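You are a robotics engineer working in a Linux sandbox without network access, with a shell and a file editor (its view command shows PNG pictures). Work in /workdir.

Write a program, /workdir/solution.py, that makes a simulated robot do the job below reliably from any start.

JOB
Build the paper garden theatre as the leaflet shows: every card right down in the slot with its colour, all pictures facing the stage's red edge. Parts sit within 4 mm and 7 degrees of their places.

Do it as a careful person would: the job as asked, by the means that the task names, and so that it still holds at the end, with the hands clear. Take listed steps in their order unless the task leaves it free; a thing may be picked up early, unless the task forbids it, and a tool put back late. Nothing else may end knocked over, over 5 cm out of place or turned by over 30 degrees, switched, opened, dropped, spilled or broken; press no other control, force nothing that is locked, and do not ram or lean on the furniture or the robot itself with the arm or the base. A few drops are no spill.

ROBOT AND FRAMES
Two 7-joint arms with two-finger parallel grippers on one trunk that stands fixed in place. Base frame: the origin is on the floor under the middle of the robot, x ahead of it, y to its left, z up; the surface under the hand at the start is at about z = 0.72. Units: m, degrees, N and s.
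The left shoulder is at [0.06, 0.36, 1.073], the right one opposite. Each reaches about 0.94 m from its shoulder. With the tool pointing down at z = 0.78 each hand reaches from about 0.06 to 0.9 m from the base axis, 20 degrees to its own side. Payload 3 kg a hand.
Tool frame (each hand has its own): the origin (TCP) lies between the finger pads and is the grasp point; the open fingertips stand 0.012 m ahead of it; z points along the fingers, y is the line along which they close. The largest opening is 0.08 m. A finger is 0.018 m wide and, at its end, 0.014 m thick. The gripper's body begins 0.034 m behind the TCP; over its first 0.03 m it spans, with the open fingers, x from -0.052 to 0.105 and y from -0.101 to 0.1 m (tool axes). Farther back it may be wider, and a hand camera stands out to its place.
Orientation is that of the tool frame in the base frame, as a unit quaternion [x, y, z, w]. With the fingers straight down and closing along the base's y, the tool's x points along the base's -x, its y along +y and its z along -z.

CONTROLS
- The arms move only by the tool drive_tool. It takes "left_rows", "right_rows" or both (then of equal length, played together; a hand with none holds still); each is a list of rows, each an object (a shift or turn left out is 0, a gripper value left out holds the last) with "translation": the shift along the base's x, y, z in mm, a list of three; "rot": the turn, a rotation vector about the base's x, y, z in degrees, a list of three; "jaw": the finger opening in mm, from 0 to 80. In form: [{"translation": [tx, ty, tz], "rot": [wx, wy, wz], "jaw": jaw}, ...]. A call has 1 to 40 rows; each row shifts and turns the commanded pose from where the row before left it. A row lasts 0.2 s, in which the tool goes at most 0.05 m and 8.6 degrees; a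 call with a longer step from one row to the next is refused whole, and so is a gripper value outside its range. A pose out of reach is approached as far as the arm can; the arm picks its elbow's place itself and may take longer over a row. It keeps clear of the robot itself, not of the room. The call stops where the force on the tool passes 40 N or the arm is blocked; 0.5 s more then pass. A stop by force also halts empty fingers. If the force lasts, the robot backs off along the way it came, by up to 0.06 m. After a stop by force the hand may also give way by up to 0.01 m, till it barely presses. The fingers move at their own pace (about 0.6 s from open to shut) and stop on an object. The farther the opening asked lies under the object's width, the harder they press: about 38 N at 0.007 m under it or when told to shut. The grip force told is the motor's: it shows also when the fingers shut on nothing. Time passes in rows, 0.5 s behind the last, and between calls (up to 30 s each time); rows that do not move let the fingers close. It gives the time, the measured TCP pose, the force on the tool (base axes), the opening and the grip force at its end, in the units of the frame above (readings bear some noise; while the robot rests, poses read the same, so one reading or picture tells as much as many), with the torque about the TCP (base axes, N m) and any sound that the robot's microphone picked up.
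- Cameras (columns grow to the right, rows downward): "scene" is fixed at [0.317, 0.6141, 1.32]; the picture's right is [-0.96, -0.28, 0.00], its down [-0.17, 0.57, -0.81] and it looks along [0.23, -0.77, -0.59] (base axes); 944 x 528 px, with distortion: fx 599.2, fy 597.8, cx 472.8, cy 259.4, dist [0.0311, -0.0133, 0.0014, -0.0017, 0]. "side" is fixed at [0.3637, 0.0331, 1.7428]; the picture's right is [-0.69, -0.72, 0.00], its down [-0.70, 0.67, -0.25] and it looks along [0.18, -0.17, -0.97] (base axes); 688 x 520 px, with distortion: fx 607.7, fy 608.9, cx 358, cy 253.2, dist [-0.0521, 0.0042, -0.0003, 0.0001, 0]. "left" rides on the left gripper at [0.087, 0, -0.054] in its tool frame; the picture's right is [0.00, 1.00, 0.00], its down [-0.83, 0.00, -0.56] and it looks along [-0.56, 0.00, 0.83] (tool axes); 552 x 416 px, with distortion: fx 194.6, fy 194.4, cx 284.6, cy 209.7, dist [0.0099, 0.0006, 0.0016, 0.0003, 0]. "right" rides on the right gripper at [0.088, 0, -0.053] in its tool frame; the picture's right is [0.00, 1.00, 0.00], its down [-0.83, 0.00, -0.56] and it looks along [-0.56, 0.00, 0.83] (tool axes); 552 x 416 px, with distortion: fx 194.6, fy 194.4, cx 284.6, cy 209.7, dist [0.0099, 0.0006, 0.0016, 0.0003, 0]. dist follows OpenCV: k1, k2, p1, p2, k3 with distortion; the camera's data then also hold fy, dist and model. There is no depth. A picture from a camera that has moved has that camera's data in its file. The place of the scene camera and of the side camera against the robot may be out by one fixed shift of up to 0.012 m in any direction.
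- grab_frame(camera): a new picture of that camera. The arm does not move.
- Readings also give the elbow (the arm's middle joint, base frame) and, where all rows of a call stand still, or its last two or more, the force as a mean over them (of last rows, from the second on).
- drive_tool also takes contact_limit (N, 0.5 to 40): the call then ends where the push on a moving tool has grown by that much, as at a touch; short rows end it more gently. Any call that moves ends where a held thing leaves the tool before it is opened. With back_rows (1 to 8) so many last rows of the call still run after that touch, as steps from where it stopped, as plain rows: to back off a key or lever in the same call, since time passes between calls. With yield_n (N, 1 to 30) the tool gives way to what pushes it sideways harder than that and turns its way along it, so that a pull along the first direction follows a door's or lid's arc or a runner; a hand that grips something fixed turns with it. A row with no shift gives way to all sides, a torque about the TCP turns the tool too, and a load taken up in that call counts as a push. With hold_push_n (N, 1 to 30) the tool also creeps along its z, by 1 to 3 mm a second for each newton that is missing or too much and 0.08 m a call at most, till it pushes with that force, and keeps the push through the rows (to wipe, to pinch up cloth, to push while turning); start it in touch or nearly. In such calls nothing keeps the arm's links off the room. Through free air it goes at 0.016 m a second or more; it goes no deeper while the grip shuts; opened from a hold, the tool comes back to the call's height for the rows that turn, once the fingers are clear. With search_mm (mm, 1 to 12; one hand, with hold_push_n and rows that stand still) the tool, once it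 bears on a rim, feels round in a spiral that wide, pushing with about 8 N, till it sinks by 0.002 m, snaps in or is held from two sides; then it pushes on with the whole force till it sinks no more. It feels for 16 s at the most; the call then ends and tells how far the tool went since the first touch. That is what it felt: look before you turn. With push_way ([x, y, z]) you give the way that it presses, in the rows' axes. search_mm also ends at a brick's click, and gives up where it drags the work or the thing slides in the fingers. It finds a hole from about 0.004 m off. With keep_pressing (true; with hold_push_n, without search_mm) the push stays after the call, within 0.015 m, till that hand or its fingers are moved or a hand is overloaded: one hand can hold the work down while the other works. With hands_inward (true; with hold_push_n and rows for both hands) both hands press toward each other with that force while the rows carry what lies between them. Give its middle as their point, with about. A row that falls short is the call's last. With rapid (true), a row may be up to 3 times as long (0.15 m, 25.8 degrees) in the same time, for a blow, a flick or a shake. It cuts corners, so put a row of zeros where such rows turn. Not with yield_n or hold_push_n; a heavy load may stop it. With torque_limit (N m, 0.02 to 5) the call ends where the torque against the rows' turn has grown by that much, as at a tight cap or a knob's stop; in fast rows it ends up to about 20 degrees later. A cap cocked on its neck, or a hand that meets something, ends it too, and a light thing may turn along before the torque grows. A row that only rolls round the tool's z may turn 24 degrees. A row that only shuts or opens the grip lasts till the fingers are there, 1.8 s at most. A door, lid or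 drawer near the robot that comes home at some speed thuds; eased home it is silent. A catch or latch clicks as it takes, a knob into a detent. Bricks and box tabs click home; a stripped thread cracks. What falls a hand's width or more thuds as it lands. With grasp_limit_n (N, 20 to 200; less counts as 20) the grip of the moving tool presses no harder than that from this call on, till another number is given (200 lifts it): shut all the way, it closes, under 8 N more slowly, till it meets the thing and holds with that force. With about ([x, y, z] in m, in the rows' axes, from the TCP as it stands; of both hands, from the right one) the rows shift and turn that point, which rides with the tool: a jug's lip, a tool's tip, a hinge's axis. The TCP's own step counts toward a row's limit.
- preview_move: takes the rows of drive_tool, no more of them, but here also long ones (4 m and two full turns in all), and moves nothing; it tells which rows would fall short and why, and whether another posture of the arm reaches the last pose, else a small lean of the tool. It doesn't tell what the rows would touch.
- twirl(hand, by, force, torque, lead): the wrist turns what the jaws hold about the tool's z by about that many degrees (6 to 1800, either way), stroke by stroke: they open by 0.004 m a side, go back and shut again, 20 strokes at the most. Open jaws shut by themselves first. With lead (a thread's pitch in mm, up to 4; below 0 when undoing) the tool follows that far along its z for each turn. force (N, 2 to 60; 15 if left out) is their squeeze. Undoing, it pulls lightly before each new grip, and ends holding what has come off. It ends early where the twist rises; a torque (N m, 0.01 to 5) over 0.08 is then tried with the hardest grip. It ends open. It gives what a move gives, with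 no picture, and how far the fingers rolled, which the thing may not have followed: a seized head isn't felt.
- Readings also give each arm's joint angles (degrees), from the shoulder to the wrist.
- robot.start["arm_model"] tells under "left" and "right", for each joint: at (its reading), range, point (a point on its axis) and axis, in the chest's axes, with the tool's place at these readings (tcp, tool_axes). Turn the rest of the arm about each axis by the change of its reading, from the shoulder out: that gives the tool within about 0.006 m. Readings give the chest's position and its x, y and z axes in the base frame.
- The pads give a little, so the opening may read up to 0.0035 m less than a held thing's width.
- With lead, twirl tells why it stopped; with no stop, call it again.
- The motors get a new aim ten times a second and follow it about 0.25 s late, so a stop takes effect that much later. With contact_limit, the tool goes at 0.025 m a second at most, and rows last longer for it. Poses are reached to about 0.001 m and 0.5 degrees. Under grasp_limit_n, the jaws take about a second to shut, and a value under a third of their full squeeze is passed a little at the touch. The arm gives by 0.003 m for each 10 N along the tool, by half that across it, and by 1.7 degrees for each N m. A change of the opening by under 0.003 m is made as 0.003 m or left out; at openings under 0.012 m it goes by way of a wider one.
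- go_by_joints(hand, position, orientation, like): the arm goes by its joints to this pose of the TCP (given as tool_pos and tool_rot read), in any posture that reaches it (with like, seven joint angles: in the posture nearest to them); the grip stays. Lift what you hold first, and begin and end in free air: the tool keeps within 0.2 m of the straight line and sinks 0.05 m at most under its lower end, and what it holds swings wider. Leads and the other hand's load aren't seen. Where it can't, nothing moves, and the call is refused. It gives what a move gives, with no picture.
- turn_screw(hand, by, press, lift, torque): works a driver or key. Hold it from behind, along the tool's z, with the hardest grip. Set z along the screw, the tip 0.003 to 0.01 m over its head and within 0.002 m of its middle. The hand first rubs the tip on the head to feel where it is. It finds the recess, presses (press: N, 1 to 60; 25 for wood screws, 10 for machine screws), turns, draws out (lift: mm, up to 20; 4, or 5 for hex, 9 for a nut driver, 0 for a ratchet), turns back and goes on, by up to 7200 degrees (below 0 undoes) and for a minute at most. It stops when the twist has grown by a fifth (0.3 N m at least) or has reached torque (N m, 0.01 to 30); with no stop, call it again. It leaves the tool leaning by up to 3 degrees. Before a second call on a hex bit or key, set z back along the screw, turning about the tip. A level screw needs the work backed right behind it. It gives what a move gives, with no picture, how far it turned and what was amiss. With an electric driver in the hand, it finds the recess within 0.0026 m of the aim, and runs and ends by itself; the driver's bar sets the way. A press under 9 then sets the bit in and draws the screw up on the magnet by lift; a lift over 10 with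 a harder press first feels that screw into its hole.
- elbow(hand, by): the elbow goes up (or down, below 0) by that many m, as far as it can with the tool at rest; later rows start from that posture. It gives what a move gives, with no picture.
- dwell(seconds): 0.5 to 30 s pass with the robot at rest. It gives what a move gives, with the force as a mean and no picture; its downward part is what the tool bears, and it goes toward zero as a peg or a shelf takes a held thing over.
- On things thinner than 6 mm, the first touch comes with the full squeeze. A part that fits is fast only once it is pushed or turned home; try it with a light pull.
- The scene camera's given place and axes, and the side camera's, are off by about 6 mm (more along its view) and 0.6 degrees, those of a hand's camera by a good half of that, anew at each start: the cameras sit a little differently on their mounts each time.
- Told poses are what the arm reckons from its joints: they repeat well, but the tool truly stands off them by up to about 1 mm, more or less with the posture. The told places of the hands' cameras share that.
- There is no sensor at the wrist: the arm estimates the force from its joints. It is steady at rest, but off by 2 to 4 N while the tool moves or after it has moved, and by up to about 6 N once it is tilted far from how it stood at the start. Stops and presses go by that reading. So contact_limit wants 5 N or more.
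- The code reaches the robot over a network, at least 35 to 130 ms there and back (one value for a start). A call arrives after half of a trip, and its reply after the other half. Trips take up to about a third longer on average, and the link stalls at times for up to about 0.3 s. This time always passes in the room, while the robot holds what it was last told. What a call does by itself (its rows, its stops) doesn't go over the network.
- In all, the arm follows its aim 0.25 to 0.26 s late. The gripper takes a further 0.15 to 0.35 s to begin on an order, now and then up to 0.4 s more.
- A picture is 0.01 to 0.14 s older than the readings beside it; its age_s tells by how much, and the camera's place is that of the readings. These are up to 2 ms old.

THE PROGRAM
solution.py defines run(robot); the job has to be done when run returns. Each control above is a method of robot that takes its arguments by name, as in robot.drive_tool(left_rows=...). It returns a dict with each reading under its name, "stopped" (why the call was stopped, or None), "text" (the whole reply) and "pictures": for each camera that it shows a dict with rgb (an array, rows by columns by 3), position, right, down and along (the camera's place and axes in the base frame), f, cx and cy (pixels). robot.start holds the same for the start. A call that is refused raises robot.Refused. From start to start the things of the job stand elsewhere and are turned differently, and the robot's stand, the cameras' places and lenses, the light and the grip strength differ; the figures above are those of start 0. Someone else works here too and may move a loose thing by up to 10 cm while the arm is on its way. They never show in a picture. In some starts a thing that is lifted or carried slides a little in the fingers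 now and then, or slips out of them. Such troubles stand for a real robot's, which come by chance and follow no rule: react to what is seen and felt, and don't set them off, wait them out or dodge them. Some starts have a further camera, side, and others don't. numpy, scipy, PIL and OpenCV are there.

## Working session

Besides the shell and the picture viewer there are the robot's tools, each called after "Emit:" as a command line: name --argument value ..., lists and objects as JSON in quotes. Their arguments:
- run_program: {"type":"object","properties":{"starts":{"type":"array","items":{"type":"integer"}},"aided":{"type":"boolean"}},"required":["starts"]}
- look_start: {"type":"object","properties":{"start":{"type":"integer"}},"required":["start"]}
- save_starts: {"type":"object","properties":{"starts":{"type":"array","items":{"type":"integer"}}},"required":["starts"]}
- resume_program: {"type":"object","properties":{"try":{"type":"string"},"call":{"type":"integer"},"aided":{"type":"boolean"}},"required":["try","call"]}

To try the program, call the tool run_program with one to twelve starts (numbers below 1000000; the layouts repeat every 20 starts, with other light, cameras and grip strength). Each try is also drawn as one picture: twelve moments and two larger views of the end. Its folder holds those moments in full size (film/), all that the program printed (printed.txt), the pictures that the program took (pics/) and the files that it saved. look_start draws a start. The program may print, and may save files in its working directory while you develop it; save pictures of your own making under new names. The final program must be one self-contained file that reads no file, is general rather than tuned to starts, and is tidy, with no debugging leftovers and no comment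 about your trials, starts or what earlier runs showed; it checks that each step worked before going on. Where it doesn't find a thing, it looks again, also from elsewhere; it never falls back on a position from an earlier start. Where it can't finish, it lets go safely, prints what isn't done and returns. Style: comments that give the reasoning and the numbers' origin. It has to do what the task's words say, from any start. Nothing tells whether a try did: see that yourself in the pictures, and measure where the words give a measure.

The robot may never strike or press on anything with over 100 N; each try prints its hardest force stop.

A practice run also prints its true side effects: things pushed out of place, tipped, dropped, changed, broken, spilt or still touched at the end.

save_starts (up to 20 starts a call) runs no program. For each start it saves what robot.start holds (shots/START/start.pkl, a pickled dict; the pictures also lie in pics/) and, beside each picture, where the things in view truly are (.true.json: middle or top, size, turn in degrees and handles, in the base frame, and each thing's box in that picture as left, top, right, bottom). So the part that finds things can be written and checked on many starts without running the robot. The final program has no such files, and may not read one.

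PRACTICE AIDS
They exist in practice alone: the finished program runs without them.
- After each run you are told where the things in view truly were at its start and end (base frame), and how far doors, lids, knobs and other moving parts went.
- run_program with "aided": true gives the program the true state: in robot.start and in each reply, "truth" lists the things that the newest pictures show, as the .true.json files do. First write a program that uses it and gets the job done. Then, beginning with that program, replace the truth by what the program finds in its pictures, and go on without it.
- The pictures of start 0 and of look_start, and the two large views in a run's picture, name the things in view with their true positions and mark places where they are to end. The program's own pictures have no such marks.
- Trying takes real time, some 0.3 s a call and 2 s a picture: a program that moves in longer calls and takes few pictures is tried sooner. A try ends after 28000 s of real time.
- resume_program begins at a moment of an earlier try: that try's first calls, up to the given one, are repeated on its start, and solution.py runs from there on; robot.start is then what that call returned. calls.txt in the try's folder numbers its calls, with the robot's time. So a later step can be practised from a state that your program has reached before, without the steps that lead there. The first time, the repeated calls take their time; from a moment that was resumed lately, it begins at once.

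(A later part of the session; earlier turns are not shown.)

```bash
cd /workdir && cat src/a_geom.py src/d_room.py src/e_grips.py
```

```text
import contextlib
import copy
import itertools
from collections import namedtuple

import cv2
import numpy as np
from scipy.optimize import least_squares, linear_sum_assignment
from scipy.spatial.transform import Rotation

# ---------------------------------------------------------------------------
# Poses
# ---------------------------------------------------------------------------


def pose(position=(0, 0, 0), axes=None):
    """A 4 x 4 pose, or a stack of them from stacks of positions and axes."""
    axes = np.eye(3) if axes is None else np.asarray(axes)
    out = np.zeros(np.broadcast_shapes(np.shape(position)[:-1], axes.shape[:-2]) + (4, 4))
    out[..., :3, :3], out[..., :3, 3], out[..., 3, 3] = axes, position, 1
    return out


def shift(x=0.0, y=0.0, z=0.0):
    return pose(np.stack(np.broadcast_arrays(x, y, z), -1))


def turn(x=0.0, y=0.0, z=0.0):
    """A turn by a rotation vector in degrees."""
    vectors = np.stack(np.broadcast_arrays(x, y, z), -1)
    axes = Rotation.from_rotvec(vectors.reshape(-1, 3), degrees=True).as_matrix()
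    return pose(axes=axes.reshape(vectors.shape + (3,)))


def inverse(a):
    axes = np.swapaxes(a[..., :3, :3], -1, -2)
    return pose(-(axes @ a[..., :3, 3:])[..., 0], axes)


def place(a, points):
    """A point or a list of points as a pose, or each of a stack of poses, places them."""
    origin = a[..., :3, 3] if np.ndim(points) == 1 else a[..., None, :3, 3]
    return np.asarray(points, float) @ np.swapaxes(a[..., :3, :3], -1, -2) + origin


def step(six):
    """Three shifts and three turns as a pose."""
    six = np.moveaxis(six, -1, 0)
    return shift(*six[:3]) @ turn(*six[3:])


def six_of(a):
    turned = Rotation.from_matrix(a[..., :3, :3]).as_rotvec(degrees=True)
    return np.concatenate([a[..., :3, 3], turned], -1)


def norm(v):
    return np.linalg.norm(v, axis=-1)


def dot(a, b):
    return (a * b).sum(-1)


def unit(v):
    return v / np.maximum(norm(v), 1e-9)[..., None]


def arccos(c):
    return np.degrees(np.arccos(np.clip(c, -1, 1)))


def wrapped(degrees):
    return (degrees + 180) % 360 - 180


def angle_between(a, b):
    return arccos(((a[..., :3, :3] * b[..., :3, :3]).sum((-1, -2)) - 1) / 2)


def distance_between(a, b):
    return norm(a[..., :3, 3] - b[..., :3, 3])


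def grid(*ranges):
    return np.stack(np.meshgrid(*ranges, indexing="ij"), -1).reshape(-1, len(ranges))


# ---------------------------------------------------------------------------
# What stands where, and how much room there is
# ---------------------------------------------------------------------------

BOARD_X, BOARD_Y = (-200, 128), (-388, 400)   # the board under the kit, in the stage's frame
HOLDER = 10.0                                 # height of the holders and of the stage's cleats
TALLEST = 113.0 - STAGE_HEIGHT                # a wide card on the board, over the stage's top


def gaps(movers, things, enough=25.0):
    """For each pose of the movers, their least distance from the things, up to 'enough'."""
    least = np.full(len(movers[0].pose), enough)
    for mover, thing in itertools.product(movers, things):
        if thing.shape.gap(place(inverse(thing.pose), place(mover.pose, mover.shape.middle))).min() \
                > mover.shape.radius + enough:
            continue
        there = inverse(thing.pose) @ mover.pose
        pairs = (mover.shape, there, thing.shape), (thing.shape, inverse(there), mover.shape)
        near = np.flatnonzero(np.max([b.gap(place(at, a.middle)) - a.radius for a, at, b in pairs], 0) < least)
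        for first, (a, at, b) in itertools.product(range(0, len(near), 300), pairs):
            some = near[first:first + 300]
            least[some] = np.minimum(least[some], b.gap(place(at[some], a.skin)).min(1))
    return least


def open_lines(eyes, points, things):
    """For each eye, which of the points no thing hides from it."""
    clear = np.ones((len(eyes), len(points)), bool)
    for thing in things:
        shape, back = thing.shape, inverse(thing.pose)
        starts = place(back, points)
        ways = place(back, eyes)[:, None] - starts + 1e-9
        ends = np.stack([(np.r_[corner, z] - starts) / ways
                         for corner, z in zip((shape.low, shape.high), shape.faces)])
        first, last = np.maximum(ends.min(0).max(-1), 0), np.minimum(ends.max(0).min(-1), 1)
        clear &= (first >= last) | (shape.outside(starts + ways * (first + last)[..., None] / 2) > 0)
    return clear


class Room:
    """The stage, the parts and the furniture. The kit goes where the stage goes, since
    holders and cleats are on one loose board."""

    def __init__(self):
        self.parts = kit_parts()
        self.stage = Thing("stage", stage_shape(self.parts))
        floor, top, (x0, x1), (y0, y1) = -STAGE_HEIGHT, -STAGE_HEIGHT - BOARD, BOARD_X, BOARD_Y
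        self.fittings = [Thing("cleats", Block(-103, 83, -88, 88, floor, floor + HOLDER), np.eye(4))]
        self.board = Thing("board", Block(x0, x1, y0, y1, top, floor), np.eye(4))
        self.table = Thing("table", Block(x0 - 25, x1 + 300, y0 - 300, y1 + 300, top - 40, top), np.eye(4))
        # The leaflet leans back by 35 degrees behind the board. Nothing is looked at far
        # beyond the board's ends, so the hands keep within bounds there.
        self.leaflet = Thing("leaflet", Block(0, 60, y0, y1, 0, 300), shift(x1 + 10, 0, top) @ turn(y=35))
        bounds = [Thing("bound", Block(-600, 600, y, y + 100, -100, 700), np.eye(4)) for y in (y0 - 400, y1 + 450)]
        self.furniture = [self.board, self.table, self.leaflet] + bounds

    def set_stage(self, where):
        if self.stage.pose is None:
            change, moved = where, self.fittings + self.furniture
        else:
            change, moved = where @ inverse(self.stage.pose), self.fittings + [self.board] + self.parts
        for thing in moved:
            if thing.pose is not None:
                thing.pose = change @ thing.pose
        self.stage.pose = where

    def add_holder(self, part):
        """A holder is 16 mm thick and ends 6 mm beyond the card's foot; a comb has two posts."""
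        half = part.shape.skin[part.shape.skin[:, 1] < HOLDER, 0].max() + 6
        spans = [(-51, -39, 0, 13), (39, 51, 0, 13)] if part.kind == "comb" else [(-half, half, 0, HOLDER)]
        self.fittings += [Thing("holder", Block(*span, -8, 8), part.pose) for span in spans]
        # The holders stand square to the stage.
        own = inverse(self.stage.pose) @ part.pose
        part.holder = Slot(pose([*own[:2, 3], -STAGE_HEIGHT], own[:3, :3].round()), HOLDER)

    def of_kind(self, *kinds):
        return [part for part in self.parts if part.kind in kinds]

    def kit(self, *but):
        return [thing for thing in self.parts + self.fittings + [self.stage]
                if thing.pose is not None and thing not in but]

    def pose_of(self, slot):
        return self.stage.pose @ slot.pose

    def misplacement(self, part, slot):
        """How far a part's middle is from its place, how far above it, and its turn.
        A comb has no picture and is the same either way round."""
        there = self.pose_of(slot)
        off = place(part.pose, part.shape.middle) - place(there, part.shape.middle)
        ways = turn(y=[0, 180 if part.kind == "comb" else 0])
        return norm(off), off[2], angle_between(part.pose @ ways, there).min()

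    def sits_in(self, part, slot):
        """The job allows 4 mm and 7 degrees. A wide card that is right down may lean in the
        play of its slot, which takes up to 3.4 mm of that until the combs set it upright."""
        return part.pose is not None and np.all(np.less(self.misplacement(part, slot), (3.9, 2, 6)))

    def is_home(self, part):
        return self.sits_in(part, part.seat)

    def heights(self, corner, but):
        """How high things reach, in cells of 2 mm from a corner on."""
        heights = np.zeros((400, 400), np.float32)
        outlines = [place(thing.pose, thing.shape.skin) for thing in self.kit(but) + [self.board, self.table]]
        for points in sorted(outlines, key=lambda points: points[:, 2].max()):
            cv2.fillConvexPoly(heights, cv2.convexHull(np.int32((points[:, :2] - corner) / 2)), float(points[:, 2].max()))
        return heights

    def fallen_poses(self, part, spots, dice):
        """A random pose of a fallen part over each spot, let down onto what is there."""
        shape, count, corner = part.shape, len(spots), spots.mean(0) - 400
        # It may lie flat, lean a little or steeply, or stay on an edge; if so, it most
        # likely still faces as it did.
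        kind = dice.choice(5, count, p=(0.25, 0.15, 0.2, 0.1, 0.3))
        slope = np.choose(kind, (0, dice.uniform(3, 30, count), dice.uniform(30, 90, count), 90, 90))
        x, y = (self.pose_of(part.seat) if part.last is None else part.last)[:2, 2]
        yaw = np.where(kind == 4, dice.normal(np.degrees(np.arctan2(x, -y)), 6, count), dice.uniform(0, 360, count))
        poses = (shift(*spots.T) @ turn(z=yaw) @ turn(x=slope) @ turn(z=dice.uniform(0, 360, count))
                 @ turn(y=[0, 180])[dice.integers(2, size=count)] @ pose(-shape.middle))
        points = place(poses, at_level(np.vstack([shape.edges["coarse"][0], shape.spots[::3]])))
        cells = np.int32((points[..., :2] - corner) / 2)
        poses[:, 2, 3] += (self.heights(corner, part)[cells[..., 1], cells[..., 0]] - points[..., 2]).max(1) + CARD / 2
        return poses

    def spot_fallen(self, part, centre, views):
        """Poses near a place that explain what is new in the views, best first, with merits."""
        shape, dice, count = part.shape, np.random.default_rng(1), 10000
        poses, merits = np.zeros((0, 4, 4)), np.zeros(0)
        # A wrong turn at the right place still fits in part, so later draws go there.
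        for draw in range(24):
            if draw < 6 or draw % 3 == 0:
                spots = dice.normal(centre[:2], 55, (count, 2))
            else:
                spots = dice.normal(place(poses, shape.middle)[dice.integers(300, size=count), :2], shape.span / 8)
            drawn = self.fallen_poses(part, spots[norm(spots - centre[:2]) < 140], dice)
            # A figure is too small to come to rest on the tops of the wide cards.
            if part.kind == "figure":
                drawn = drawn[place(drawn, shape.middle)[:, 2] < self.stage.pose[2, 3] + 65]
            poses, merits = np.r_[poses, drawn], np.r_[merits, merit(shape, drawn, views, 5)]
            best = np.argsort(-merits)[:3000]
            poses, merits = poses[best], merits[best]
        spread, apart = np.array([4, 4, 4, 8, 8, 8]), shape.span / 12
        poses, merits = climb(shape, best_apart(shape, poses, merits, 400, apart), views, spread, (5, 4, 3), 30)
        # It may also have dropped straight into a slot.
        slots = np.array([self.pose_of(slot) for other in self.of_kind(part.kind)
                          for slot in (other.seat, other.holder)
                          if slot and not any(self.sits_in(tenant, slot) for tenant in self.of_kind(part.kind))])
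        poses = np.r_[best_apart(shape, poses, merits, 40, apart),
                      best_apart(shape, slots, merit(shape, slots, views, 3), 3, apart)]
        poses, merits = climb(shape, poses, views, 0.7 * spread, (4, 3, 3, 2, 2, 1, 1, 0))
        # Only a slot lets it sink into anything.
        sunk = gaps([Thing("hope", shape, poses)], self.kit(part) + self.furniture) < -3
        return poses, merits - 0.15 * (sunk & (distance_between(poses[:, None], slots).min(1) > 4))


# ---------------------------------------------------------------------------
# Ways to hold a card
# ---------------------------------------------------------------------------

# The tool's poses in the card's frame, the widths between the pads, and how poor each is.
Grips = namedtuple("Grips", "poses widths costs")
FACES = turn(x=[0, 180])


def lever_cost(shape, poses):
    """Far from the card's middle, and most of all sideways, a grip lets it turn."""
    return norm(poses[:, :2, 3] - shape.middle[:2]) / 150 + np.abs(poses[:, 0, 3]) / 100


def face_grips(shape):
    """The pads on the two faces, the fingers coming over the edge from any side."""
    spacing = shape.span / 24
    u, v, lean = grid(spacing * np.arange(-12, 13), np.arange(1, shape.high[1], 3),
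                      [0, 10, -10, 20, -20, 30, -30, 45, -45, 60, -60, 90, -90, 135, -135, 180]).T
    poses = shift(u, v) @ turn(z=lean) @ turn(x=90)
    covered = np.clip(0.5 - shape.outside(place(poses, PAD)) / 3, 0, 1).mean(1)
    poses = (poses[covered > 0.55, None] @ SIDES).reshape(-1, 4, 4)
    costs = 4 * (1 - np.repeat(covered[covered > 0.55], 2)) + lever_cost(shape, poses)
    clear = gaps(gripper(poses, CARD)[2:], [Thing("card", shape, np.eye(4))], 6.0) >= 6
    return Grips(poses[clear], np.full(clear.sum(), CARD), costs[clear])


def edge_grips(shape):
    """The fingertips on two facing edges, for a card that lies on one face. The tips end
    1 mm short of that face; the hand may lean either way, to keep clear of things."""
    rim = np.vstack([along_edge(ring, 0.4)[0] for ring in shape.rings])
    points = np.vstack([rim, shape.inner_points(1.0, 0.0)])
    found = []
    for angle in range(0, 180, 10):
        frame = turn(z=angle)
        along, across = (points @ frame[:2, :2]).T
        for track in np.arange(along.min() - 4, along.max() + 4, shape.span / 24):
            under = np.flatnonzero(np.abs(along - track) < FINGER.faces[1])
            under = under[np.argsort(across[under])]
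            for piece in np.split(under, 1 + np.flatnonzero(np.diff(across[under]) > 3)):
                first, last = across[piece[[0, -1]]]
                touches = [along[piece[np.abs(across[piece] - end) < 0.5]] for end in (first, last)]
                start, end = max(t.min() for t in touches), min(t.max() for t in touches)
                aside = (start + end) / 2 - track
                # The two touches must face each other, well inside the fingers' width.
                if not (6 < last - first < 50 and end - start > 1 and abs(aside) < 5):
                    continue
                cost = 1.5 * max(1 - (end - start) / 10, 0) + abs(aside) / 10
                # A leaning finger touches with its lowest corner, which goes between those ends.
                for pitch, roll in grid([0, 20, -20, 40, -40, 60, -60] if abs(aside) < 2 else [0], [0, 14, -14]):
                    corner = (-np.sign(pitch) * 7, np.sign(roll) * (last - first) / 2, FINGERTIP)
                    lean = turn(y=pitch) @ turn(x=roll)
                    x, _, z = place(lean, corner)
                    hold = shift(-x * bool(pitch), 0, CARD / 2 - 1 - z) @ lean
                    hold[1, 3] -= place(hold, (0, 0, FINGERTIP))[1]
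                    spot = frame @ shift(track + aside * bool(pitch), (first + last) / 2)
                    found += [(spot @ face @ hold @ side, (last - first) * np.cos(np.radians(roll)),
                               cost + abs(pitch) / 40 + abs(roll) / 20) for face in FACES for side in SIDES]
    if not found:
        return Grips(np.zeros((0, 4, 4)), np.zeros(0), np.zeros(0))
    poses, widths, costs = map(np.array, zip(*found))
    clear = gaps(gripper(poses, opening(widths)), [Thing("card", shape, np.eye(4))], 3.0) >= 3
    return Grips(poses[clear], widths[clear], (costs + lever_cost(shape, poses))[clear])


def opening(width, tip=0.0, height=0.0):
    """The opening on the way in and out: 6 mm of air on either side, and room for the
    top of a card that the fingers are to tip."""
    return width + 12 + 2 * height * np.sin(np.radians(np.abs(tip)))


def tipped(degrees):
    """A card tipped forward or back in the play of its slot."""
    return shift(y=3) @ turn(x=degrees) @ shift(y=-3)
```

```bash
cd /workdir && cat src/f_hand.py src/h_route.py
```

```text
# ---------------------------------------------------------------------------
# The arms
# ---------------------------------------------------------------------------

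UP = np.array([0.0, 0.0, 1.0])
DOWN = turn(y=180)   # fingers straight down, camera toward the robot


class Trouble(Exception):
    """A step didn't work. The job looks again and goes on from what it sees."""


class NoWay(Trouble):
    """A hand can't get to where it is wanted, and stands safely short of it."""


def pointing(yaw, pitch=0.0):
    """Fingers down; a pitch above 0 leans them away from the camera's side."""
    return turn(z=yaw) @ turn(y=-np.asarray(pitch)) @ DOWN


def glides(start, goal):
    """Closely spaced poses from start to goal, for each way that the hand can spin."""
    leans, yaws = [], []
    for tool in (start, goal):
        leans.append(unit(np.cross(tool[:3, 2], UP)) * arccos(-tool[2, 2]))
        yaws.append(six_of(turn(*-leans[-1]) @ tool @ DOWN)[5])
    short = wrapped(yaws[1] - yaws[0])
    for spin in (short, short - np.copysign(360, short)):
        count = max(distance_between(start, goal) / 6, abs(spin) / 3, norm(leans[1] - leans[0]) / 3)
        share = np.linspace(0, 1, 2 + int(count))
        yield (pose(start[:3, 3] + np.outer(share, goal[:3, 3] - start[:3, 3]))
               @ turn(*(leans[0] + np.outer(share, leans[1] - leans[0])).T)
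               @ pointing(yaws[0] + share * spin))


class Hand:
    """One arm with its gripper and camera."""

    def __init__(self, robot, name):
        self.robot, self.name, self.side = robot, name, 1 if name == "left" else -1
        self.model = robot.start["arm_model"][name]
        self.chest = pose(1000 * np.array(robot.start["chest position"]), np.transpose(robot.start["chest axes"]))
        self.shoulder = place(self.chest, 1000 * np.array(self.model["point"][0]))
        self.other = None
        self.failures = []                          # poses at which a step went wrong
        self.part = self.grip = self.width = None   # what it holds, and the tool's pose on it
        self.read(robot.start)
        view = View(robot.start["pictures"][name], self.tool)
        self.mount = view.told_mount
        self.eye = inverse(self.tool) @ view.pose   # the camera in the tool's frame
        self.white = np.zeros(2, np.float32)
        # Beside its own shoulder and high up, it is out of the other arm's way.
        self.rest = shift(420, 450 * self.side, 1070) @ DOWN

    def read(self, reply):
        self.tool = pose(1000 * np.array(reply[self.name + "_tool_pos"]),
                         Rotation.from_quat(reply[self.name + "_tool_rot"]).as_matrix())
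        self.jaw = 1000 * reply[self.name + "_grip_width"]
        self.force = np.array(reply[self.name + "_wrist_force"])
        self.elbow = 1000 * np.array(reply[self.name + "_elbow"])
        self.joints = np.array(reply[self.name + "_joint angles"])
        if self.part:
            self.part.pose = self.tool @ inverse(self.grip)

    def solids(self):
        return gripper(self.tool, self.jaw)

    def usage(self, tools):
        """How near these poses are to the arm's limits with the elbow straight up: 0 while
        it is easy, and 1 a little short of a limit.

        From the arm's model: upper arm 326.6 mm, forearm 392.8 mm with its axis 12.1
        degrees off that line, then 88 mm aside and 207 mm along the tool to the TCP.
        """
        z = tools[..., :3, 2]
        flange = tools[..., :3, 3] - 207 * z - self.shoulder
        forearm, level = unit(flange), unit(np.cross(UP, flange))
        for _ in range(3):
            # The wrist's hinge is square to the tool; the elbow swings to keep it near level.
            hinge = unit(np.cross(forearm, z) + 0.6 * (level - z * dot(level, z)[..., None]))
            outward = np.cross(z, hinge)
            wrist = flange - 88 * outward
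            stretch, way = norm(wrist), unit(wrist)
            droop = np.radians(12.1 + arccos((392.8 ** 2 + stretch ** 2 - 326.6 ** 2) / (2 * 392.8 * stretch)))
            forearm = way * np.cos(droop)[..., None] - unit(np.cross(way, level)) * np.sin(droop)[..., None]
        # The wrist bends back to -33 degrees; the last joint turns 164 degrees either way.
        bend = np.degrees(np.arctan2(dot(forearm, outward), dot(forearm, z)))
        twist = np.degrees(np.arctan2(dot(tools[..., :3, 1], outward), -dot(tools[..., :3, 0], outward)))
        twist = np.abs(wrapped(twist - 45 * self.side))
        return np.stack([(10 - bend) / 25, (stretch - 670) / 43, (340 - stretch) / 60,
                         (twist - 110) / 44, (340 - tools[..., 0, 3]) / 50], -1).clip(0)

    def strain(self, tools):
        """How awkward these poses are; infinite out of reach. A straight wrist counts
        most, since it may flip over."""
        used, across = self.usage(tools), np.maximum(-self.side * tools[..., 1, 3] - 50, 0)
        costs = used ** 2 @ (2, 1, 1, 1, 1) + arccos(-tools[..., 2, 2]) / 40 + across / 150
        return np.where(used.max(-1) > 1, np.inf, costs)

    def is_wound_up(self):
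        """Whether a joint is at its end, or the wrist has flipped over."""
        low, high = np.transpose(self.model["range"])
        return (min((self.joints - low).min(), (high - self.joints).min()) < 3
                or abs(self.joints[4]) > 110 and self.joints[5] < 15)

    def unwinding(self):
        """The tool's way as the joints go back to an easy posture, high up. The wrist is
        bent well before it turns back, so that the robot has to follow that turn."""
        joints, easy = self.joints.copy(), np.array([10 * self.side, -25, 0, 145, 0, 55, 0])
        if abs(joints[0]) > 90:   # the same arm, with the shoulder's joints half a turn round
            joints[:3] = wrapped(joints[:3] * (1, -1, 1) + (180, 0, 180))
        bent = np.where([1, 1, 1, 1, 0, 1, 0], easy, joints)
        changes = np.r_[np.linspace(joints, bent, 60), np.linspace(bent, easy, 60)] - self.model["at"]
        path = self.chest
        for point, axis, change in zip(1000 * np.array(self.model["point"]), self.model["axis"], changes.T):
            path = path @ pose(point) @ turn(*np.outer(axis, change)) @ pose(-point)
        return path @ pose(1000 * np.array(self.model["tcp"]), np.transpose(self.model["tool_axes"]))

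    def forearm(self, tools):
        """Points along the forearm, from the wrist toward a raised elbow."""
        wrist = place(tools, (0, 0, -207))[..., None, :]
        elbow = self.shoulder + 0.3 * (wrist - self.shoulder) + 270 * UP
        return wrist + np.array([[0], [0.3], [0.6]]) * (elbow - wrist)

    def arm_gap(self, tools):
        """By how much the forearms stay over 220 mm apart; nearer, the robot holds back."""
        return norm(self.forearm(tools)[..., None, :] - self.other.forearm(self.other.tool)).min((-1, -2)) - 220

    def order(self, control, **arguments):
        """Call a control and take in its readings; tells why it was stopped, if it was."""
        try:
            reply = control(**arguments)
        except self.robot.Refused as refusal:
            raise Trouble(f"a move was refused: {refusal}")
        self.read(reply)
        self.other.read(reply)
        for hand in (self, self.other):
            if hand.part and (hand.jaw < 0.4 * hand.width or "left the tool" in (reply["stopped"] or "")):
                part, hand.part = hand.part, None
                part.last, part.pose = part.pose, None
                raise Trouble(f"the {part.name} slipped out of the {hand.name} hand")
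        return reply["stopped"]

    def drive(self, rows, **options):
        return self.order(self.robot.drive_tool, **{self.name + "_rows": rows}, **options)

    def tuck_elbow(self):
        """Turns of the hand swing the elbow aside, where it could meet a wall. Raising
        it would flip a wrist that is nearly straight, so then it gets more leeway."""
        aside = unit(np.cross(UP, place(self.tool, (0, 0, -207)) - self.shoulder))
        if abs(dot(self.elbow - self.shoulder, aside)) > (210 if self.usage(self.tool)[0] else 130):
            self.order(self.robot.elbow, hand=self.name, by=0.25)

    def follow(self, path, pace=40.0, jaw=None, still=0, **options):
        """Go along poses at some mm and at most 6 degrees a row; tells why it stopped short."""
        count = max(distance_between(path[1:], path[:-1]).sum() / pace,
                    angle_between(path[1:], path[:-1]).sum() / 6)
        marks = np.linspace(0, len(path) - 1, 2 + int(count))
        index = np.minimum(marks.astype(int), len(path) - 2)
        poses = path[index] @ step(six_of(inverse(path[index]) @ path[index + 1]) * (marks - index)[:, None])
        rows = [{"translation": (b - a)[:3, 3].tolist(), "rot": six_of(b @ inverse(a))[3:].tolist()}
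                for a, b in zip(poses, poses[1:])] + [{}] * still
        if jaw is not None:
            rows[0]["jaw"] = jaw
        for first in range(0, len(rows), 40):
            stopped = self.drive(rows[first:first + 40], **options)
            if stopped:
                return stopped
        return None

    def move(self, goal, **options):
        """Go straight to a pose near by."""
        return self.follow(next(glides(self.tool, goal)), **options)

    def feel(self, goal, limit=6.5, pace=2.0):
        """Creep to a pose; tells whether something was touched before it."""
        return bool(self.move(goal, pace=pace, contact_limit=limit))

    def set_jaw(self, jaw, **options):
        # The jolt of the first touch may halt the fingers; they go on when told again.
        for _ in range(3):
            if not self.drive([{"jaw": jaw}], **options):
                return

    def shut(self, width):
        """Close on a card, the last bit from near by so as not to jolt it. Edge to edge it
        gets the lightest grip that there is."""
        self.set_jaw(width + 2.5, grasp_limit_n=200)
        self.set_jaw(0, grasp_limit_n=20 if width > CARD else 200)

    def view(self):
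        view = View(self.robot.grab_frame(camera=self.name)["pictures"][self.name], self.tool)
        view.pose, view.white = view.anchor @ self.mount, self.white
        view.fixed = self.solids()[:-1] + self.other.solids()
        return view


# ---------------------------------------------------------------------------
# Which hand takes a part how
# ---------------------------------------------------------------------------

LIFT = 25.0       # enough to be out of any slot
AWKWARD = 6.0     # a direct way that costs more may be worse than a hand-over
TIGHT = 2.0       # the least air round the fingers: twice what a measured place may be off

# One hand's hold on a part. 'tip' is by how much the part is tipped as it is taken,
# 'meeting' where the other hand presents it, if it comes from there.
Hold = namedtuple("Hold", "hand grip width tip meeting")


def crowding(air):
    """What it costs to have only so many mm of room."""
    return np.where(air < TIGHT, np.inf, np.maximum(5.5 - air, 0) / 4)


class Site:
    """What each grip costs one hand where a part is taken or set. Loose things may be
    in the way, at the price of moving them first."""

    def __init__(self, hand, part, where, grips, fixed, loose=(), seating=False):
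        # Out at arm's length a standing card may be tipped in the play of its slot. A wide
        # one jams in its holder then, so it may only be set that way.
        most = 9 if part.kind == "figure" else 4.5 * seating
        tips = np.unique(most * (where[2, 1] > 0.95) * np.linspace(-1, 1, 7))
        tools = (where @ tipped(tips))[:, None] @ grips.poses
        costs = np.full(tools.shape[:2], np.inf)
        usable = (tools[..., 2, 2] < 0.1) & ((grips.widths == CARD) | (tips == 0)[:, None] & (not seating))
        costs[usable] = np.maximum(hand.strain(tools[usable]), hand.strain(shift(z=2 * LIFT) @ tools[usable]))
        costs += (1.5 * (tips != 0) + np.abs(tips) / max(most, 1))[:, None]
        # What has failed is tried in another way next time.
        for failure in hand.failures:
            costs += 1.5 * ((distance_between(tools, failure) < 12) & (angle_between(tools, failure) < 15))
        choice = costs.argmin(0), np.arange(len(grips.poses))
        self.tools, self.costs, self.tips = tools[choice], costs[choice], tips[choice[0]]
        self.widths, self.fixed, self.loose, self.seating = grips.widths, fixed, loose, seating
        self.jaws = opening(grips.widths, self.tips, 0 if seating else part.shape.high[1])
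        self.known = np.full(len(self.costs), np.nan)

    def solids(self, which):
        """The gripper at these grips, and on its ways to and from them."""
        # Fingertips that take a card by its edges are meant to touch what it lies on.
        tools = shift(z=3.0 * (self.widths[which] > CARD)) @ self.tools[which]
        stages = [tools, shift(z=LIFT / 2) @ tools, shift(z=LIFT) @ tools]
        if not self.seating:
            stages += [tools @ shift(z=-STANDOFF / 2), tools @ shift(z=-STANDOFF)]
        return gripper(np.concatenate(stages), np.tile(self.jaws[which], len(stages)))

    def air(self, which, things):
        return gaps(self.solids(which), things, 5.5).reshape(-1, len(which)).min(0)

    def crowding(self, which):
        new = which[np.isnan(self.known[which])]
        if len(new):
            self.known[new] = crowding(self.air(new, self.fixed))
        new = new[np.isfinite(self.known[new])]
        for thing in self.loose if len(new) else ():
            self.known[new] += np.minimum(crowding(self.air(new, [thing])), 4)
        return self.known[which]


class Route:
    """The holds that bring a part from where it is into a slot: one if that can be, else
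    with one or two hand-overs, as for a card that lies flat and is first taken by its edges.
    There are no holds if there is no way."""

    def __init__(self, crew, part, slot, grips, loose):
        self.crew, self.part, things = crew, part, crew.room.kit(part) + crew.room.furniture
        holder = crew.holder_of(part)
        if holder:
            grips = Grips(*map(np.concatenate, zip(([holder.grip], [holder.width], [0.0]), grips)))
        self.grips, self.by_faces = grips, np.where(grips.widths > CARD, np.inf, grips.costs)
        fixed = [thing for thing in things if thing not in loose]
        self.picks = {hand: Site(hand, part, part.pose, grips, fixed, loose) for hand in crew.hands}
        self.seats = {hand: Site(hand, part, crew.room.pose_of(slot), grips, things, seating=True)
                      for hand in crew.hands}
        if holder:
            # The grip that it has is the only first one, and costs nothing more.
            for pick in self.picks.values():
                pick.costs[:], pick.known[:], pick.tips[:] = np.inf, 0, 0
            self.picks[holder].costs[0] = 0
        ways = self.direct()
        if all(cost > AWKWARD for cost, _, _ in ways):
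            ways += [(max(cost, AWKWARD), *way) for cost, *way in sorted(self.handed_over(), key=lambda way: way[0])]
        _, self.holds, self.tip = min(ways or [(0, [], 0)], key=lambda way: way[0])
        self.blockers = []
        if self.holds and loose:
            pick = self.picks[self.holds[0].hand]
            first = np.flatnonzero((grips.poses == self.holds[0].grip).all((1, 2)))[:1]
            self.blockers = [thing for thing in loose if pick.air(first, [thing])[0] < TIGHT]
            self.needed = [Thing("hand", solid.shape, where) for solid in pick.solids(first) for where in solid.pose]

    def hold(self, hand, index, meeting=None):
        tip = self.picks[hand].tips[index] if meeting is None else 0.0
        return Hold(hand, self.grips.poses[index], self.grips.widths[index], tip, meeting)

    def direct(self):
        ways = []
        for hand, pick in self.picks.items():
            seat = self.seats[hand]
            best, total = cheapest(self.by_faces + pick.costs + seat.costs,
                                   lambda i: pick.crowding(i) + seat.crowding(i))
            ways += [(cost, [self.hold(hand, i)], seat.tips[i]) for i, cost in zip(best, total)]
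        return ways

    def varied(self, costs, extra, count):
        """The cheapest grips that clearly differ from each other, with their totals."""
        costs, poses = costs.copy(), self.grips.poses
        for _ in range(count):
            best, total = cheapest(costs, extra)
            if not len(best):
                return
            yield best[0], total[0]
            costs[(distance_between(poses, poses[best[0]]) < self.part.shape.span / 8)
                  & (angle_between(poses, poses[best[0]]) < 25)] = np.inf

    def sharing(self, hold, which):
        """What it costs to take these grips while the other hand has its hold."""
        poses, giver = self.grips.poses[which], opening(hold.width)
        takers = gripper(np.concatenate([poses, poses @ shift(z=-20)]), opening(CARD))
        air = gaps(takers, gripper(hold.grip, giver) + gripper(hold.grip @ shift(z=-20), giver), 10.0)
        return crowding(air.reshape(2, -1).min(0) - 2)

    def onward(self, hold, total, last):
        """Holds in which the other hand can take over, and then seat the part if it is the last."""
        hand, seat = hold.hand.other, self.seats[hold.hand.other]
        # Fingers that point the same way can't both be there.
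        costs = np.where(self.grips.poses[:, :3, 2] @ hold.grip[:3, 2] > 0.3, np.inf, self.by_faces)
        extra = lambda i: self.sharing(hold, i) + (seat.crowding(i) if last else 0)
        for index, cost in self.varied(costs + (seat.costs if last else 0), extra, 3 if last else 6):
            meeting, strain = self.crew.meeting(self.part, hold.hand, hold.grip, self.grips.poses[index])
            if meeting is not None:
                yield self.hold(hand, index, meeting), total + cost + strain / 2, seat.tips[index]

    def handed_over(self):
        firsts = [(self.hold(hand, index), cost) for hand, pick in self.picks.items()
                  for index, cost in self.varied(self.grips.costs + pick.costs, pick.crowding, 6)]
        firsts.sort(key=lambda first: first[1])
        ways = [(total, [first, last], tip) for first, cost in firsts
                for last, total, tip in self.onward(first, cost, True)]
        for first, cost in firsts:
            ways = ways or [(total, [first, middle, last], tip)
                            for middle, more, _ in self.onward(first, cost, False)
                            for last, total, tip in self.onward(middle, more, True)]
        return ways
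```

```bash
cd /workdir && cat src/g_crew.py
```

```text
# ---------------------------------------------------------------------------
# Moving about and looking
# ---------------------------------------------------------------------------

MARGIN = 12.0   # air round a hand and its load on the way
SAG = 12.0      # more of it under the load, which may hang lower than it was taken
STANDOFF = 55.0   # from here the fingers come straight in
SURE = 0.5      # a part that is there has a merit of 0.6 to 1.2; clutter has less


def cheapest(costs, extra, count=1):
    """The cheapest options and their totals. The slow extra cost is worked out only
    for as many as may still win by a clear step."""
    order = np.argsort(costs)[:np.isfinite(costs).sum()]
    totals = np.full(len(costs), np.inf)
    for batch in np.split(order, 60 * np.arange(1, 60) ** 2):
        if not len(batch) or (totals < costs[batch[0]] + 0.25).sum() >= count:
            break
        totals[batch] = costs[batch] + extra(batch)
    best = np.argsort(totals)[:min(count, np.isfinite(totals).sum())]
    return best, totals[best]


class Crew:
    """Both hands in the room: they get about in it and measure what is there."""

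    def __init__(self, robot):
        self.room = Room()
        self.hands = [Hand(robot, name) for name in ("right", "left")]
        self.hands[0].other, self.hands[1].other = self.hands[::-1]

    def holder_of(self, part):
        return next((hand for hand in self.hands if hand.part is part), None)

    def obstacles(self, hand):
        if self.room.stage.pose is None:
            return hand.other.solids()
        things = self.room.kit(hand.part) + self.room.furniture + hand.other.solids()
        for part in self.room.parts:
            if part.pose is None and part.last is not None:
                # A fallen part may stand anywhere near, so keep above its height there.
                zone = Block(-150, 150, -150, 150, -STAGE_HEIGHT, part.shape.span - TAB)
                x, y, _ = place(part.last, part.shape.middle)
                things.append(Thing("doubt", zone, shift(x, y, self.room.stage.pose[2, 3])))
        return things

    def air(self, hand, tools, things=None, sag=SAG):
        """The room round a hand and its load at each of these poses."""
        movers = gripper(tools, hand.jaw)
        if hand.part:
            movers += [Thing("load", hand.part.shape, shift(z=-z) @ tools @ inverse(hand.grip)) for z in {0, sag}]
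        return gaps(movers, self.obstacles(hand) if things is None else things, MARGIN)

    def way(self, hand, goal):
        """Legs to a pose: straight if that is free, else up, across and down, and if need
        be by way of the open space over the board's front."""
        def free(path, need, things=None):
            return (hand.usage(path).max() < limit and hand.arm_gap(path).min() >= min(apart - 5, 0)
                    and self.air(hand, path, things).min() >= need)

        def across(first, last):
            return [path for path in itertools.islice((p for p in glides(first, last) if free(p, MARGIN)), 1)]

        start = hand.tool
        limit, apart = max(1.12, hand.usage(start).max() + 0.05), hand.arm_gap(np.array([start, goal])).min()
        snug = min(self.air(hand, goal[None])[0], 3.0) - 0.5
        rises, falls, tried = [start[None]], [goal[None]], None
        for level in min(start[2, 3], goal[2, 3]) + np.arange(0, 400, 10):
            rise = next(glides(start, shift(z=level - start[2, 3]) @ start))
            fall = next(glides(shift(z=level - goal[2, 3]) @ goal, goal))
            # Straight up is the way out of anywhere, unless the other hand is there.
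            if level > start[2, 3] and free(rise, 2.0, hand.other.solids()):
                rises.append(rise)
            if level > goal[2, 3] and free(fall, snug):
                falls.append(fall)
            if tried != len(rises) + len(falls):
                tried, middle = len(rises) + len(falls), across(rises[-1][-1], falls[-1][0])
                if middle:
                    return [rises[-1], *middle, falls[-1]]
        spots = place(self.room.stage.pose if self.room.stage.pose is not None else hand.rest,
                      grid([-130, -230], hand.side * np.array([0, 150, 300]), [180, 260]))
        for spot, like in itertools.product(spots, (start, goal)):
            via = pose(spot, like[:3, :3])
            there = next(([rise, *path] for rise in rises[::-4] for path in [across(rise[-1], via)] if path), None)
            onward = there and next(([*path, fall] for fall in falls[::-4] for path in [across(via, fall[0])] if path), None)
            if onward:
                return there + onward
        raise NoWay(f"the {hand.name} hand has no free way")

    def glide(self, hand, path, **options):
        """Follow a path through the air, and back off if something is met."""
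        before = hand.force
        stopped = hand.follow(path, 25.0 if hand.part else 40.0, **options)
        # The board slides at 15 N, long before the robot would stop by itself.
        if stopped or norm(hand.force - before) > 11:
            passed = np.argmin(distance_between(path, hand.tool) + angle_between(path, hand.tool))
            hand.move(path[max(passed - 5, 0)], pace=12.0)
            raise Trouble(f"the {hand.name} hand met something on its way")

    def go(self, hand, goal):
        """Go the free way to a pose; tells whether the arm got there."""
        legs = []
        for path in self.way(hand, goal):
            # After each eighth of a turn the elbow is seen to.
            cuts = np.linspace(0, len(path) - 1, 2 + int(angle_between(path[1:], path[:-1]).sum() / 50)).astype(int)
            legs += [path[a:b + 1] for a, b in zip(cuts, cuts[1:]) if b > a]
        for path in legs:
            for _ in range(3):
                if distance_between(hand.tool, path[-1]) < 2.5 and angle_between(hand.tool, path[-1]) < 1:
                    break
                # Rows count from the commanded pose, so the start's small error goes along.
                self.glide(hand, path, still=2 * (path is legs[-1]))
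                hand.tuck_elbow()
                path = next(glides(hand.tool, path[-1]))
            else:
                return False
        return True

    def unwind(self, hand):
        """Bring the arm back to an easy posture, from as high up as that needs."""
        for _ in range(4):
            path = hand.unwinding()
            if self.air(hand, path).min() >= MARGIN:
                for first in range(0, len(path) - 1, 20):
                    self.glide(hand, path[first:first + 21])
                return True
            rise = next(glides(hand.tool, shift(z=35) @ hand.tool))
            if self.air(hand, rise, hand.other.solids()).min() < 2:
                break
            self.glide(hand, rise)
        return False

    def travel(self, hand, goal):
        arrived = self.go(hand, goal)
        if hand.is_wound_up() and self.unwind(hand):
            arrived = self.go(hand, goal)
        if not arrived:
            raise NoWay(f"the {hand.name} hand doesn't get there")

    def park(self, hand):
        self.travel(hand, hand.rest)

    def meeting(self, part, hand, grip, other_grip):
        """Where a hand can hold a part out to the other one with ease, low over the free
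        front of the board, each pointing toward the other; with what that costs."""
        right, left = (grip, other_grip)[::-hand.side]
        across = unit(right[:3, 2] - left[:3, 2])
        down = unit(right[:3, 2] + left[:3, 2] + 0.01 * np.cross(across, right[:3, 1] + 0.1 * right[:3, 0]))
        frame = pose((right[:3, 3] + left[:3, 3]) / 2, np.c_[np.cross(down, across), across, -down])
        y, z, yaw, roll, pitch = grid([0, -50, 50], [130, 170, 210, 250], [0, -25, 25], [0, -20, 20],
                                      np.arange(0, 360, 20)).T
        spots = place(self.room.stage.pose, np.c_[0 * y - 125, y, z])
        spots[:, 0] = np.maximum(spots[:, 0], 470)   # nearer, the arms are in each other's way
        poses = pose(spots) @ turn(z=yaw) @ turn(x=roll) @ turn(y=pitch) @ inverse(frame)
        costs = z / 300 + sum(np.maximum(who.strain(poses @ g), who.strain(poses @ g @ shift(z=-STANDOFF)))
                              for who, g in ((hand, grip), (hand.other, other_grip)))

        def cramped(i):
            movers = gripper(poses[i] @ grip, 80) + gripper(poses[i] @ other_grip, 80)
            air = gaps(movers + [Thing("load", part.shape, poses[i])],
                       self.room.kit(part) + self.room.furniture, MARGIN + SAG)
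            return np.where(air < MARGIN + SAG, np.inf, 0)

        best, total = cheapest(costs, cramped)
        return (poses[best[0]], total[0]) if len(best) else (None, np.inf)

    def view_from(self, hand, tool):
        self.travel(hand, tool)
        return hand.view()

    def screen(self, views, target, *more):
        """Mark in the views what other things hide of the target."""
        return [view.cover(view.fixed + self.room.kit(target) + list(more)) for view in views]

    def views_of(self, hand, points, front, like, distance, count, target=None):
        """Views that show most of a flat patch, each from another side, with the hand
        turned as nearly 'like' a given pose as may be."""
        bearing, slope = np.radians(grid(np.arange(0, 360, 20), np.arange(-45, 76, 15)).T)
        ways = np.c_[np.cos(slope) * np.cos(bearing), np.cos(slope) * np.sin(bearing), np.sin(slope)]
        ways, far = np.tile(ways, (3, 1)), np.repeat([1.0, 1.3, 1.7], len(ways))
        eyes = points.mean(0) + ways * (distance * far)[:, None]
        clear = open_lines(eyes, points, self.room.kit(target) + self.room.furniture + hand.other.solids())
        turns = np.r_[like[None], pointing(*grid(np.arange(0, 360, 30), [-20, 0, 20, 40]).T)][:, :3, :3]
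        tools = pose(eyes[:, None] - turns @ hand.eye[:3, 3], turns)
        # The picture ends 54 degrees to the sides and 47 up; the fingers begin 19 degrees down.
        x, y, z = np.moveaxis(place(inverse(tools @ hand.eye), points), -1, 0)
        shown = (clear[:, None] & (np.abs(x) < 1.15 * z) & (y > -0.85 * z) & (y < 0.22 * z)).mean(-1)
        eye, kind = np.nonzero((shown > 0.2) & (hand.arm_gap(tools) > 0))
        tools, facing = tools[eye, kind], ways[eye] @ front
        worth = shown[eye, kind] ** 2 * (0.2 + np.maximum(facing, -0.8 * facing)) / far[eye]
        costs = hand.strain(tools) / 5 + angle_between(tools, like) / 150 - np.log(worth)
        # The robot holds back well before its hands touch.
        crowded = lambda i: (np.where(self.air(hand, tools[i]) < MARGIN, np.inf, 2)
                             - gaps(gripper(tools[i], hand.jaw)[2:], hand.other.solids()[2:], 80) / 40)
        views = []
        for _ in range(count + 4):
            best, _ = cheapest(costs, crowded)
            if len(views) == count or not len(best):
                break
            try:
                views.append(self.view_from(hand, tools[best[0]]))
                costs[arccos(ways[eye] @ ways[eye[best[0]]]) < 40] = np.inf
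            except NoWay:
                costs[distance_between(tools, tools[best[0]]) + angle_between(tools, tools[best[0]]) < 120] = np.inf
        if not views:
            raise NoWay(f"the {hand.name} hand finds no place to look from")
        return views

    def look(self, hand, part, where, like):
        """Two close views of a part that is taken to be at 'where'."""
        points = place(where, at_level(part.shape.edges["coarse"][0]))
        return self.views_of(hand, points, where[:3, 2], like, 85 + part.shape.span / 2, 2, part)

    def measure(self, part, views, guess):
        """The part's pose near a guess, or None where the views don't show it.

        Slots and holders are square to the stage and only let a card lean, and most fallen
        cards lie level. Where the views allow such a pose, it is more exact than a free one.
        """
        shape, views = part.shape, self.screen(views, part)
        fits, bonuses = [], []
        for start in (guess, climb(shape, [guess] * 4, views, 4.0)[0][0]):
            free = fit(shape, start, views, (5, 5, 5, 5, 5, 5))[0]
            fits.append(free)
            bonuses.append(0.0)
            near = start if start is guess else free
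            own = inverse(self.room.stage.pose) @ near
            upward = np.eye(3)[np.abs(own[2, :3]).argmax()]
            level = np.degrees(np.cross(upward * np.sign(upward @ own[2, :3]), own[2, :3]))
            square = (Rotation.from_matrix(own[:3, :3]).inv() * Rotation.create_group("O")).as_rotvec(degrees=True)
            square = square[norm(square).argmin()]
            for change, turns, bonus in ((square, 0 * upward, 0.08), (square, np.eye(3)[0], 0.05), (level, upward, 0.04)):
                if norm(change) < 6:
                    neat = jiggled(shape, near, np.r_[0, 0, 0, change])
                    neat = climb(shape, [neat] * 2, views, np.r_[2, 2, 2, 2 * turns], (3, 2, 1, 0), 40)[0][0]
                    fits.append(fit(shape, neat, views, np.r_[5, 5, 5, 0.02 + 5 * turns], (3, 3, 3))[0])
                    bonuses.append(bonus)
        where = fits[np.argmax(merit(shape, np.array(fits), views, 1) + bonuses)]
        # Most outlines are the same from behind.
        if face_vote(shape, where, views) < -0.2:
            where = where @ turn(y=180)
        return where if merit(shape, where[None], views, 1)[0] > SURE else None

    def register(self, views, reach=36):
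        """Measure the stage anew: the board is loose, and each posture has its own error.
        Its rows repeat every 30 mm, so the search goes at least that far."""
        stage, views = self.room.stage, self.screen(views, self.room.stage)
        x, y, yaw = grid(*[np.arange(-reach, reach + 1, 4)] * 2, np.arange(-reach // 12, reach // 12 + 1) * 3).T
        hopes = shortlist(stage.shape, [stage.pose @ shift(x, y) @ turn(z=yaw)], views, 4, 5, 15)
        hope = climb(stage.shape, hopes, views, np.array([3, 3, 0, 0, 0, 1.5]), (4, 3, 2, 1), 40)[0][0]
        fits = np.array([fit(stage.shape, guess, views, (3, 3, 0.5, 0.02, 0.02, 1), (10, 8, 6, 5, 4, 3, 3))[0]
                         for guess in (stage.pose, hope)])
        edges = rate(stage.shape, fits, views)[0]
        best = np.argmax(edges + (0.08, 0))
        if edges[best] < 0.3:
            raise Trouble("the stage is not where it was")
        self.room.set_stage(fits[best])

    def check_stage(self, hand):
        """Look from high up whether the board has been moved."""
        points = place(self.room.stage.pose, at_level(self.room.stage.shape.spots, 60))
        self.register(self.views_of(hand, points, UP, hand.tool, 220, 2, self.room.stage), 120)

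    def find_stage(self):
        """Search the table from high above all that stands on it."""
        shape, hand, views = self.room.stage.shape, self.hands[0], []
        places = shift(*grid(np.arange(380, 900, 6), np.arange(-450, 300, 6), [720 + BOARD + STAGE_HEIGHT]).T)
        for pair in (((560, -280), (560, -20)), ((660, -150), (460, -150)), ((600, 100), (600, -400))):
            for spot in pair:
                view = self.view_from(hand, shift(*spot, 1060) @ pointing(0, -15))
                views.append(view.cover(view.fixed))
            hopes = shortlist(shape, (places @ spin for spin in turn(z=np.arange(0, 360, 6))), views[-2:], 4, 12, 15)
            hopes, merits = climb(shape, hopes, views, np.array([4, 4, 2, 0, 0, 3]))
            if merits[0] > 0.5:
                self.room.set_stage(hopes[0])
                return
        raise Trouble("the stage is not to be seen")

    def circle_stage(self, hand):
        """Views of the stage with the hand spun and leant, all above the tallest card."""
        spot = place(self.room.stage.pose, (-10, 0, TALLEST + 31))
        outward = unit((spot - hand.shoulder) * (1, 1, 0))
        yaw = np.degrees(np.arctan2(outward[1], outward[0]))
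        while dot(spot - hand.shoulder, outward) > 770:   # 40 mm short of full stretch
            spot -= 5 * outward
        tools = [pose(spot - back * outward + up * UP) @ pointing(yaw + spin, pitch)
                 for spin, pitch, back, up in ((-90, 0, 0, 0), (-45, 0, 50, 70), (0, 0, 0, 0), (0, 22, 50, 0),
                                               (0, -25, 70, 20), (45, 0, 50, 70), (90, 0, 0, 0))]
        return [self.view_from(hand, tool) for tool in tools if np.isfinite(hand.strain(tool))]

    def calibrate(self, hand, views):
        """Find the camera's true mount, and its colour cast from the stage's green."""
        stage = self.room.stage
        hand.mount, where = hand_eye(stage.shape, stage.pose, self.screen(views, stage), views[0].told_mount)
        self.room.set_stage(where)
        spots, greens = at_level(stage.shape.spots), []
        for view in views:
            pixels, shows = view.project(place(inverse(view.pose) @ where, spots)[None])
            greens.append(view.chroma.at(pixels)[shows])
        hand.white = np.median(np.vstack(greens), 0) - chroma(LAWN)

    def sweep(self, hand, height, spin):
        """Views over this hand's half of the board, from wherever the hand has room."""
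        views = []
        for x, y in ((-260, 170), (-160, 170), (-60, 170), (-60, 320), (-160, 320), (-260, 320)):
            axes = (self.room.stage.pose @ pointing(-spin * hand.side, 10))[:3, :3]
            eye = place(self.room.stage.pose, (x + spin, (y + spin) * hand.side, height))
            tool = pose(eye - axes @ hand.eye[:3, 3], axes)
            if np.isfinite(hand.strain(tool)) and self.air(hand, tool[None])[0] >= MARGIN:
                views.append(self.view_from(hand, tool))
        return views

    def find_standing(self, group, views):
        """Find parts of one kind that stand on the board. The clearest is taken first, so
        that what it hides is known when the next is looked for."""
        x, y, yaw = grid(np.arange(*BOARD_X, 5), np.arange(*BOARD_Y, 5), [0, 90]).T
        places = self.room.stage.pose @ shift(x, y, -STAGE_HEIGHT) @ turn(z=yaw) @ UPRIGHT
        hopes = {part: places for part in group if part.pose is None}
        # Wherever a card stands, a holder hides its foot.
        holders = Thing("holders", Block(*BOARD_X, *BOARD_Y, 0, HOLDER + 2),
                        self.room.stage.pose @ shift(z=-STAGE_HEIGHT))
        while hopes:
            views, finds = self.screen(views, None, holders), {}
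            for part, poses in hopes.items():
                feet = place(poses, (0, HOLDER / 2, 0))
                poses = poses[np.min([thing.shape.gap(place(inverse(thing.pose), feet))
                                      for thing in self.room.kit()], 0) > 15]
                merits = merit(part.shape, poses, views, 4)
                hopes[part] = poses[np.argsort(-merits)[:2000]]
                finds[part] = climb(part.shape, best_apart(part.shape, poses, merits, 8, 15), views,
                                    np.array([3, 0.5, 3, 0, 2, 0]), (4, 3, 2, 1, 0, 0), 30)
            part = max(finds, key=lambda part: finds[part][1][0])
            if finds[part][1][0] < SURE:
                break
            part.pose = finds[part][0][0]
            del hopes[part]
        # Cards of one kind look much alike, so deal the places out again, all at once.
        found = [part for part in group if part.pose is not None]
        table = np.zeros((len(found), len(found)))
        for row, tenant in zip(table, found):
            self.screen(views, tenant, holders)
            row[:] = [merit(part.shape, tenant.pose[None], views, 1)[0] for part in found]
        for where, index in zip([part.pose for part in found], linear_sum_assignment(-table)[1]):
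            found[index].pose = where

    def survey(self):
        """Find the stage, calibrate both cameras and find the parts."""
        for hand in self.hands[::-1]:
            self.park(hand)
        self.find_stage()
        circles = {}
        for hand in self.hands:
            circles[hand] = self.circle_stage(hand)
            self.calibrate(hand, circles[hand])
            self.park(hand)
        # The big parts are found from high up; then it is safe to go low for the small ones.
        for kinds, height in ((("wide", "comb", "sign"), 217), (("figure",), 142)):
            views = []
            for spins in ((0, 45), (-30, 80)):
                if any(part.pose is None for part in self.room.of_kind(*kinds)):
                    for hand in self.hands:
                        views += [view for spin in spins for view in self.sweep(hand, height, spin)]
                        self.park(hand)
                    for kind in kinds:
                        self.find_standing(self.room.of_kind(kind), views)
        for part in self.room.parts:
            if part.pose is not None:
                self.room.add_holder(part)
        for hand in self.hands[::-1]:
            self.calibrate(hand, circles[hand])
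            hand.set_jaw(opening(CARD))

    def search_near(self, part, centre):
        """Look for a fallen part round a place; tells whether it was found."""
        room, shape = self.room, part.shape
        hand = min(self.hands, key=lambda hand: norm(hand.shoulder - centre))
        self.park(hand.other)
        spots = centre[:2] + grid(*[np.linspace(-1, 1, 7) * (35 + shape.radius)] * 2)
        patch, views = at_level(spots, room.stage.pose[2, 3] + shape.radius / 2), []
        # From above for a card that lies, and from before and behind for one that stands.
        for front in (UP, room.pose_of(part.seat)[:3, 2] + UP / 4, -room.pose_of(part.seat)[:3, 2] + UP / 4):
            views += self.views_of(hand, patch, front, hand.tool, 130 + shape.span / 2, 2)
        fresh = lambda views: [view.without(room.kit(part), room.leaflet) for view in self.screen(views, part)]
        views = fresh(views)
        poses, merits = room.spot_fallen(part, centre, views)
        best = SURE
        for guess in best_apart(shape, poses[merits > 0.35], merits[merits > 0.35], 4, shape.span / 3):
            # Only views that had no part in the choice can bear it out.
            close = fresh(self.look(hand, part, guess, hand.tool))
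            where = self.measure(part, views + close, guess)
            proof = 0 if where is None else merit(shape, where[None], close, 1)[0]
            if proof > best:
                best, found = proof, where
            if best > SURE + 0.15:
                break
        if best > SURE:
            part.pose = found
        return best > SURE

    def hunt(self, part):
        """Look for a lost part where it was last, then all over the board."""
        tiles = place(self.room.stage.pose, grid([-130, 30], np.arange(-320, 321, 160), [0]))
        if part.last is not None:
            last = place(part.last, part.shape.middle)
            tiles = np.vstack([last, tiles[np.argsort(norm(tiles - last))]])
        for centre in tiles:
            with contextlib.suppress(NoWay):
                if self.search_near(part, centre):
                    return
        raise NoWay(f"the {part.name} is not to be found")
```

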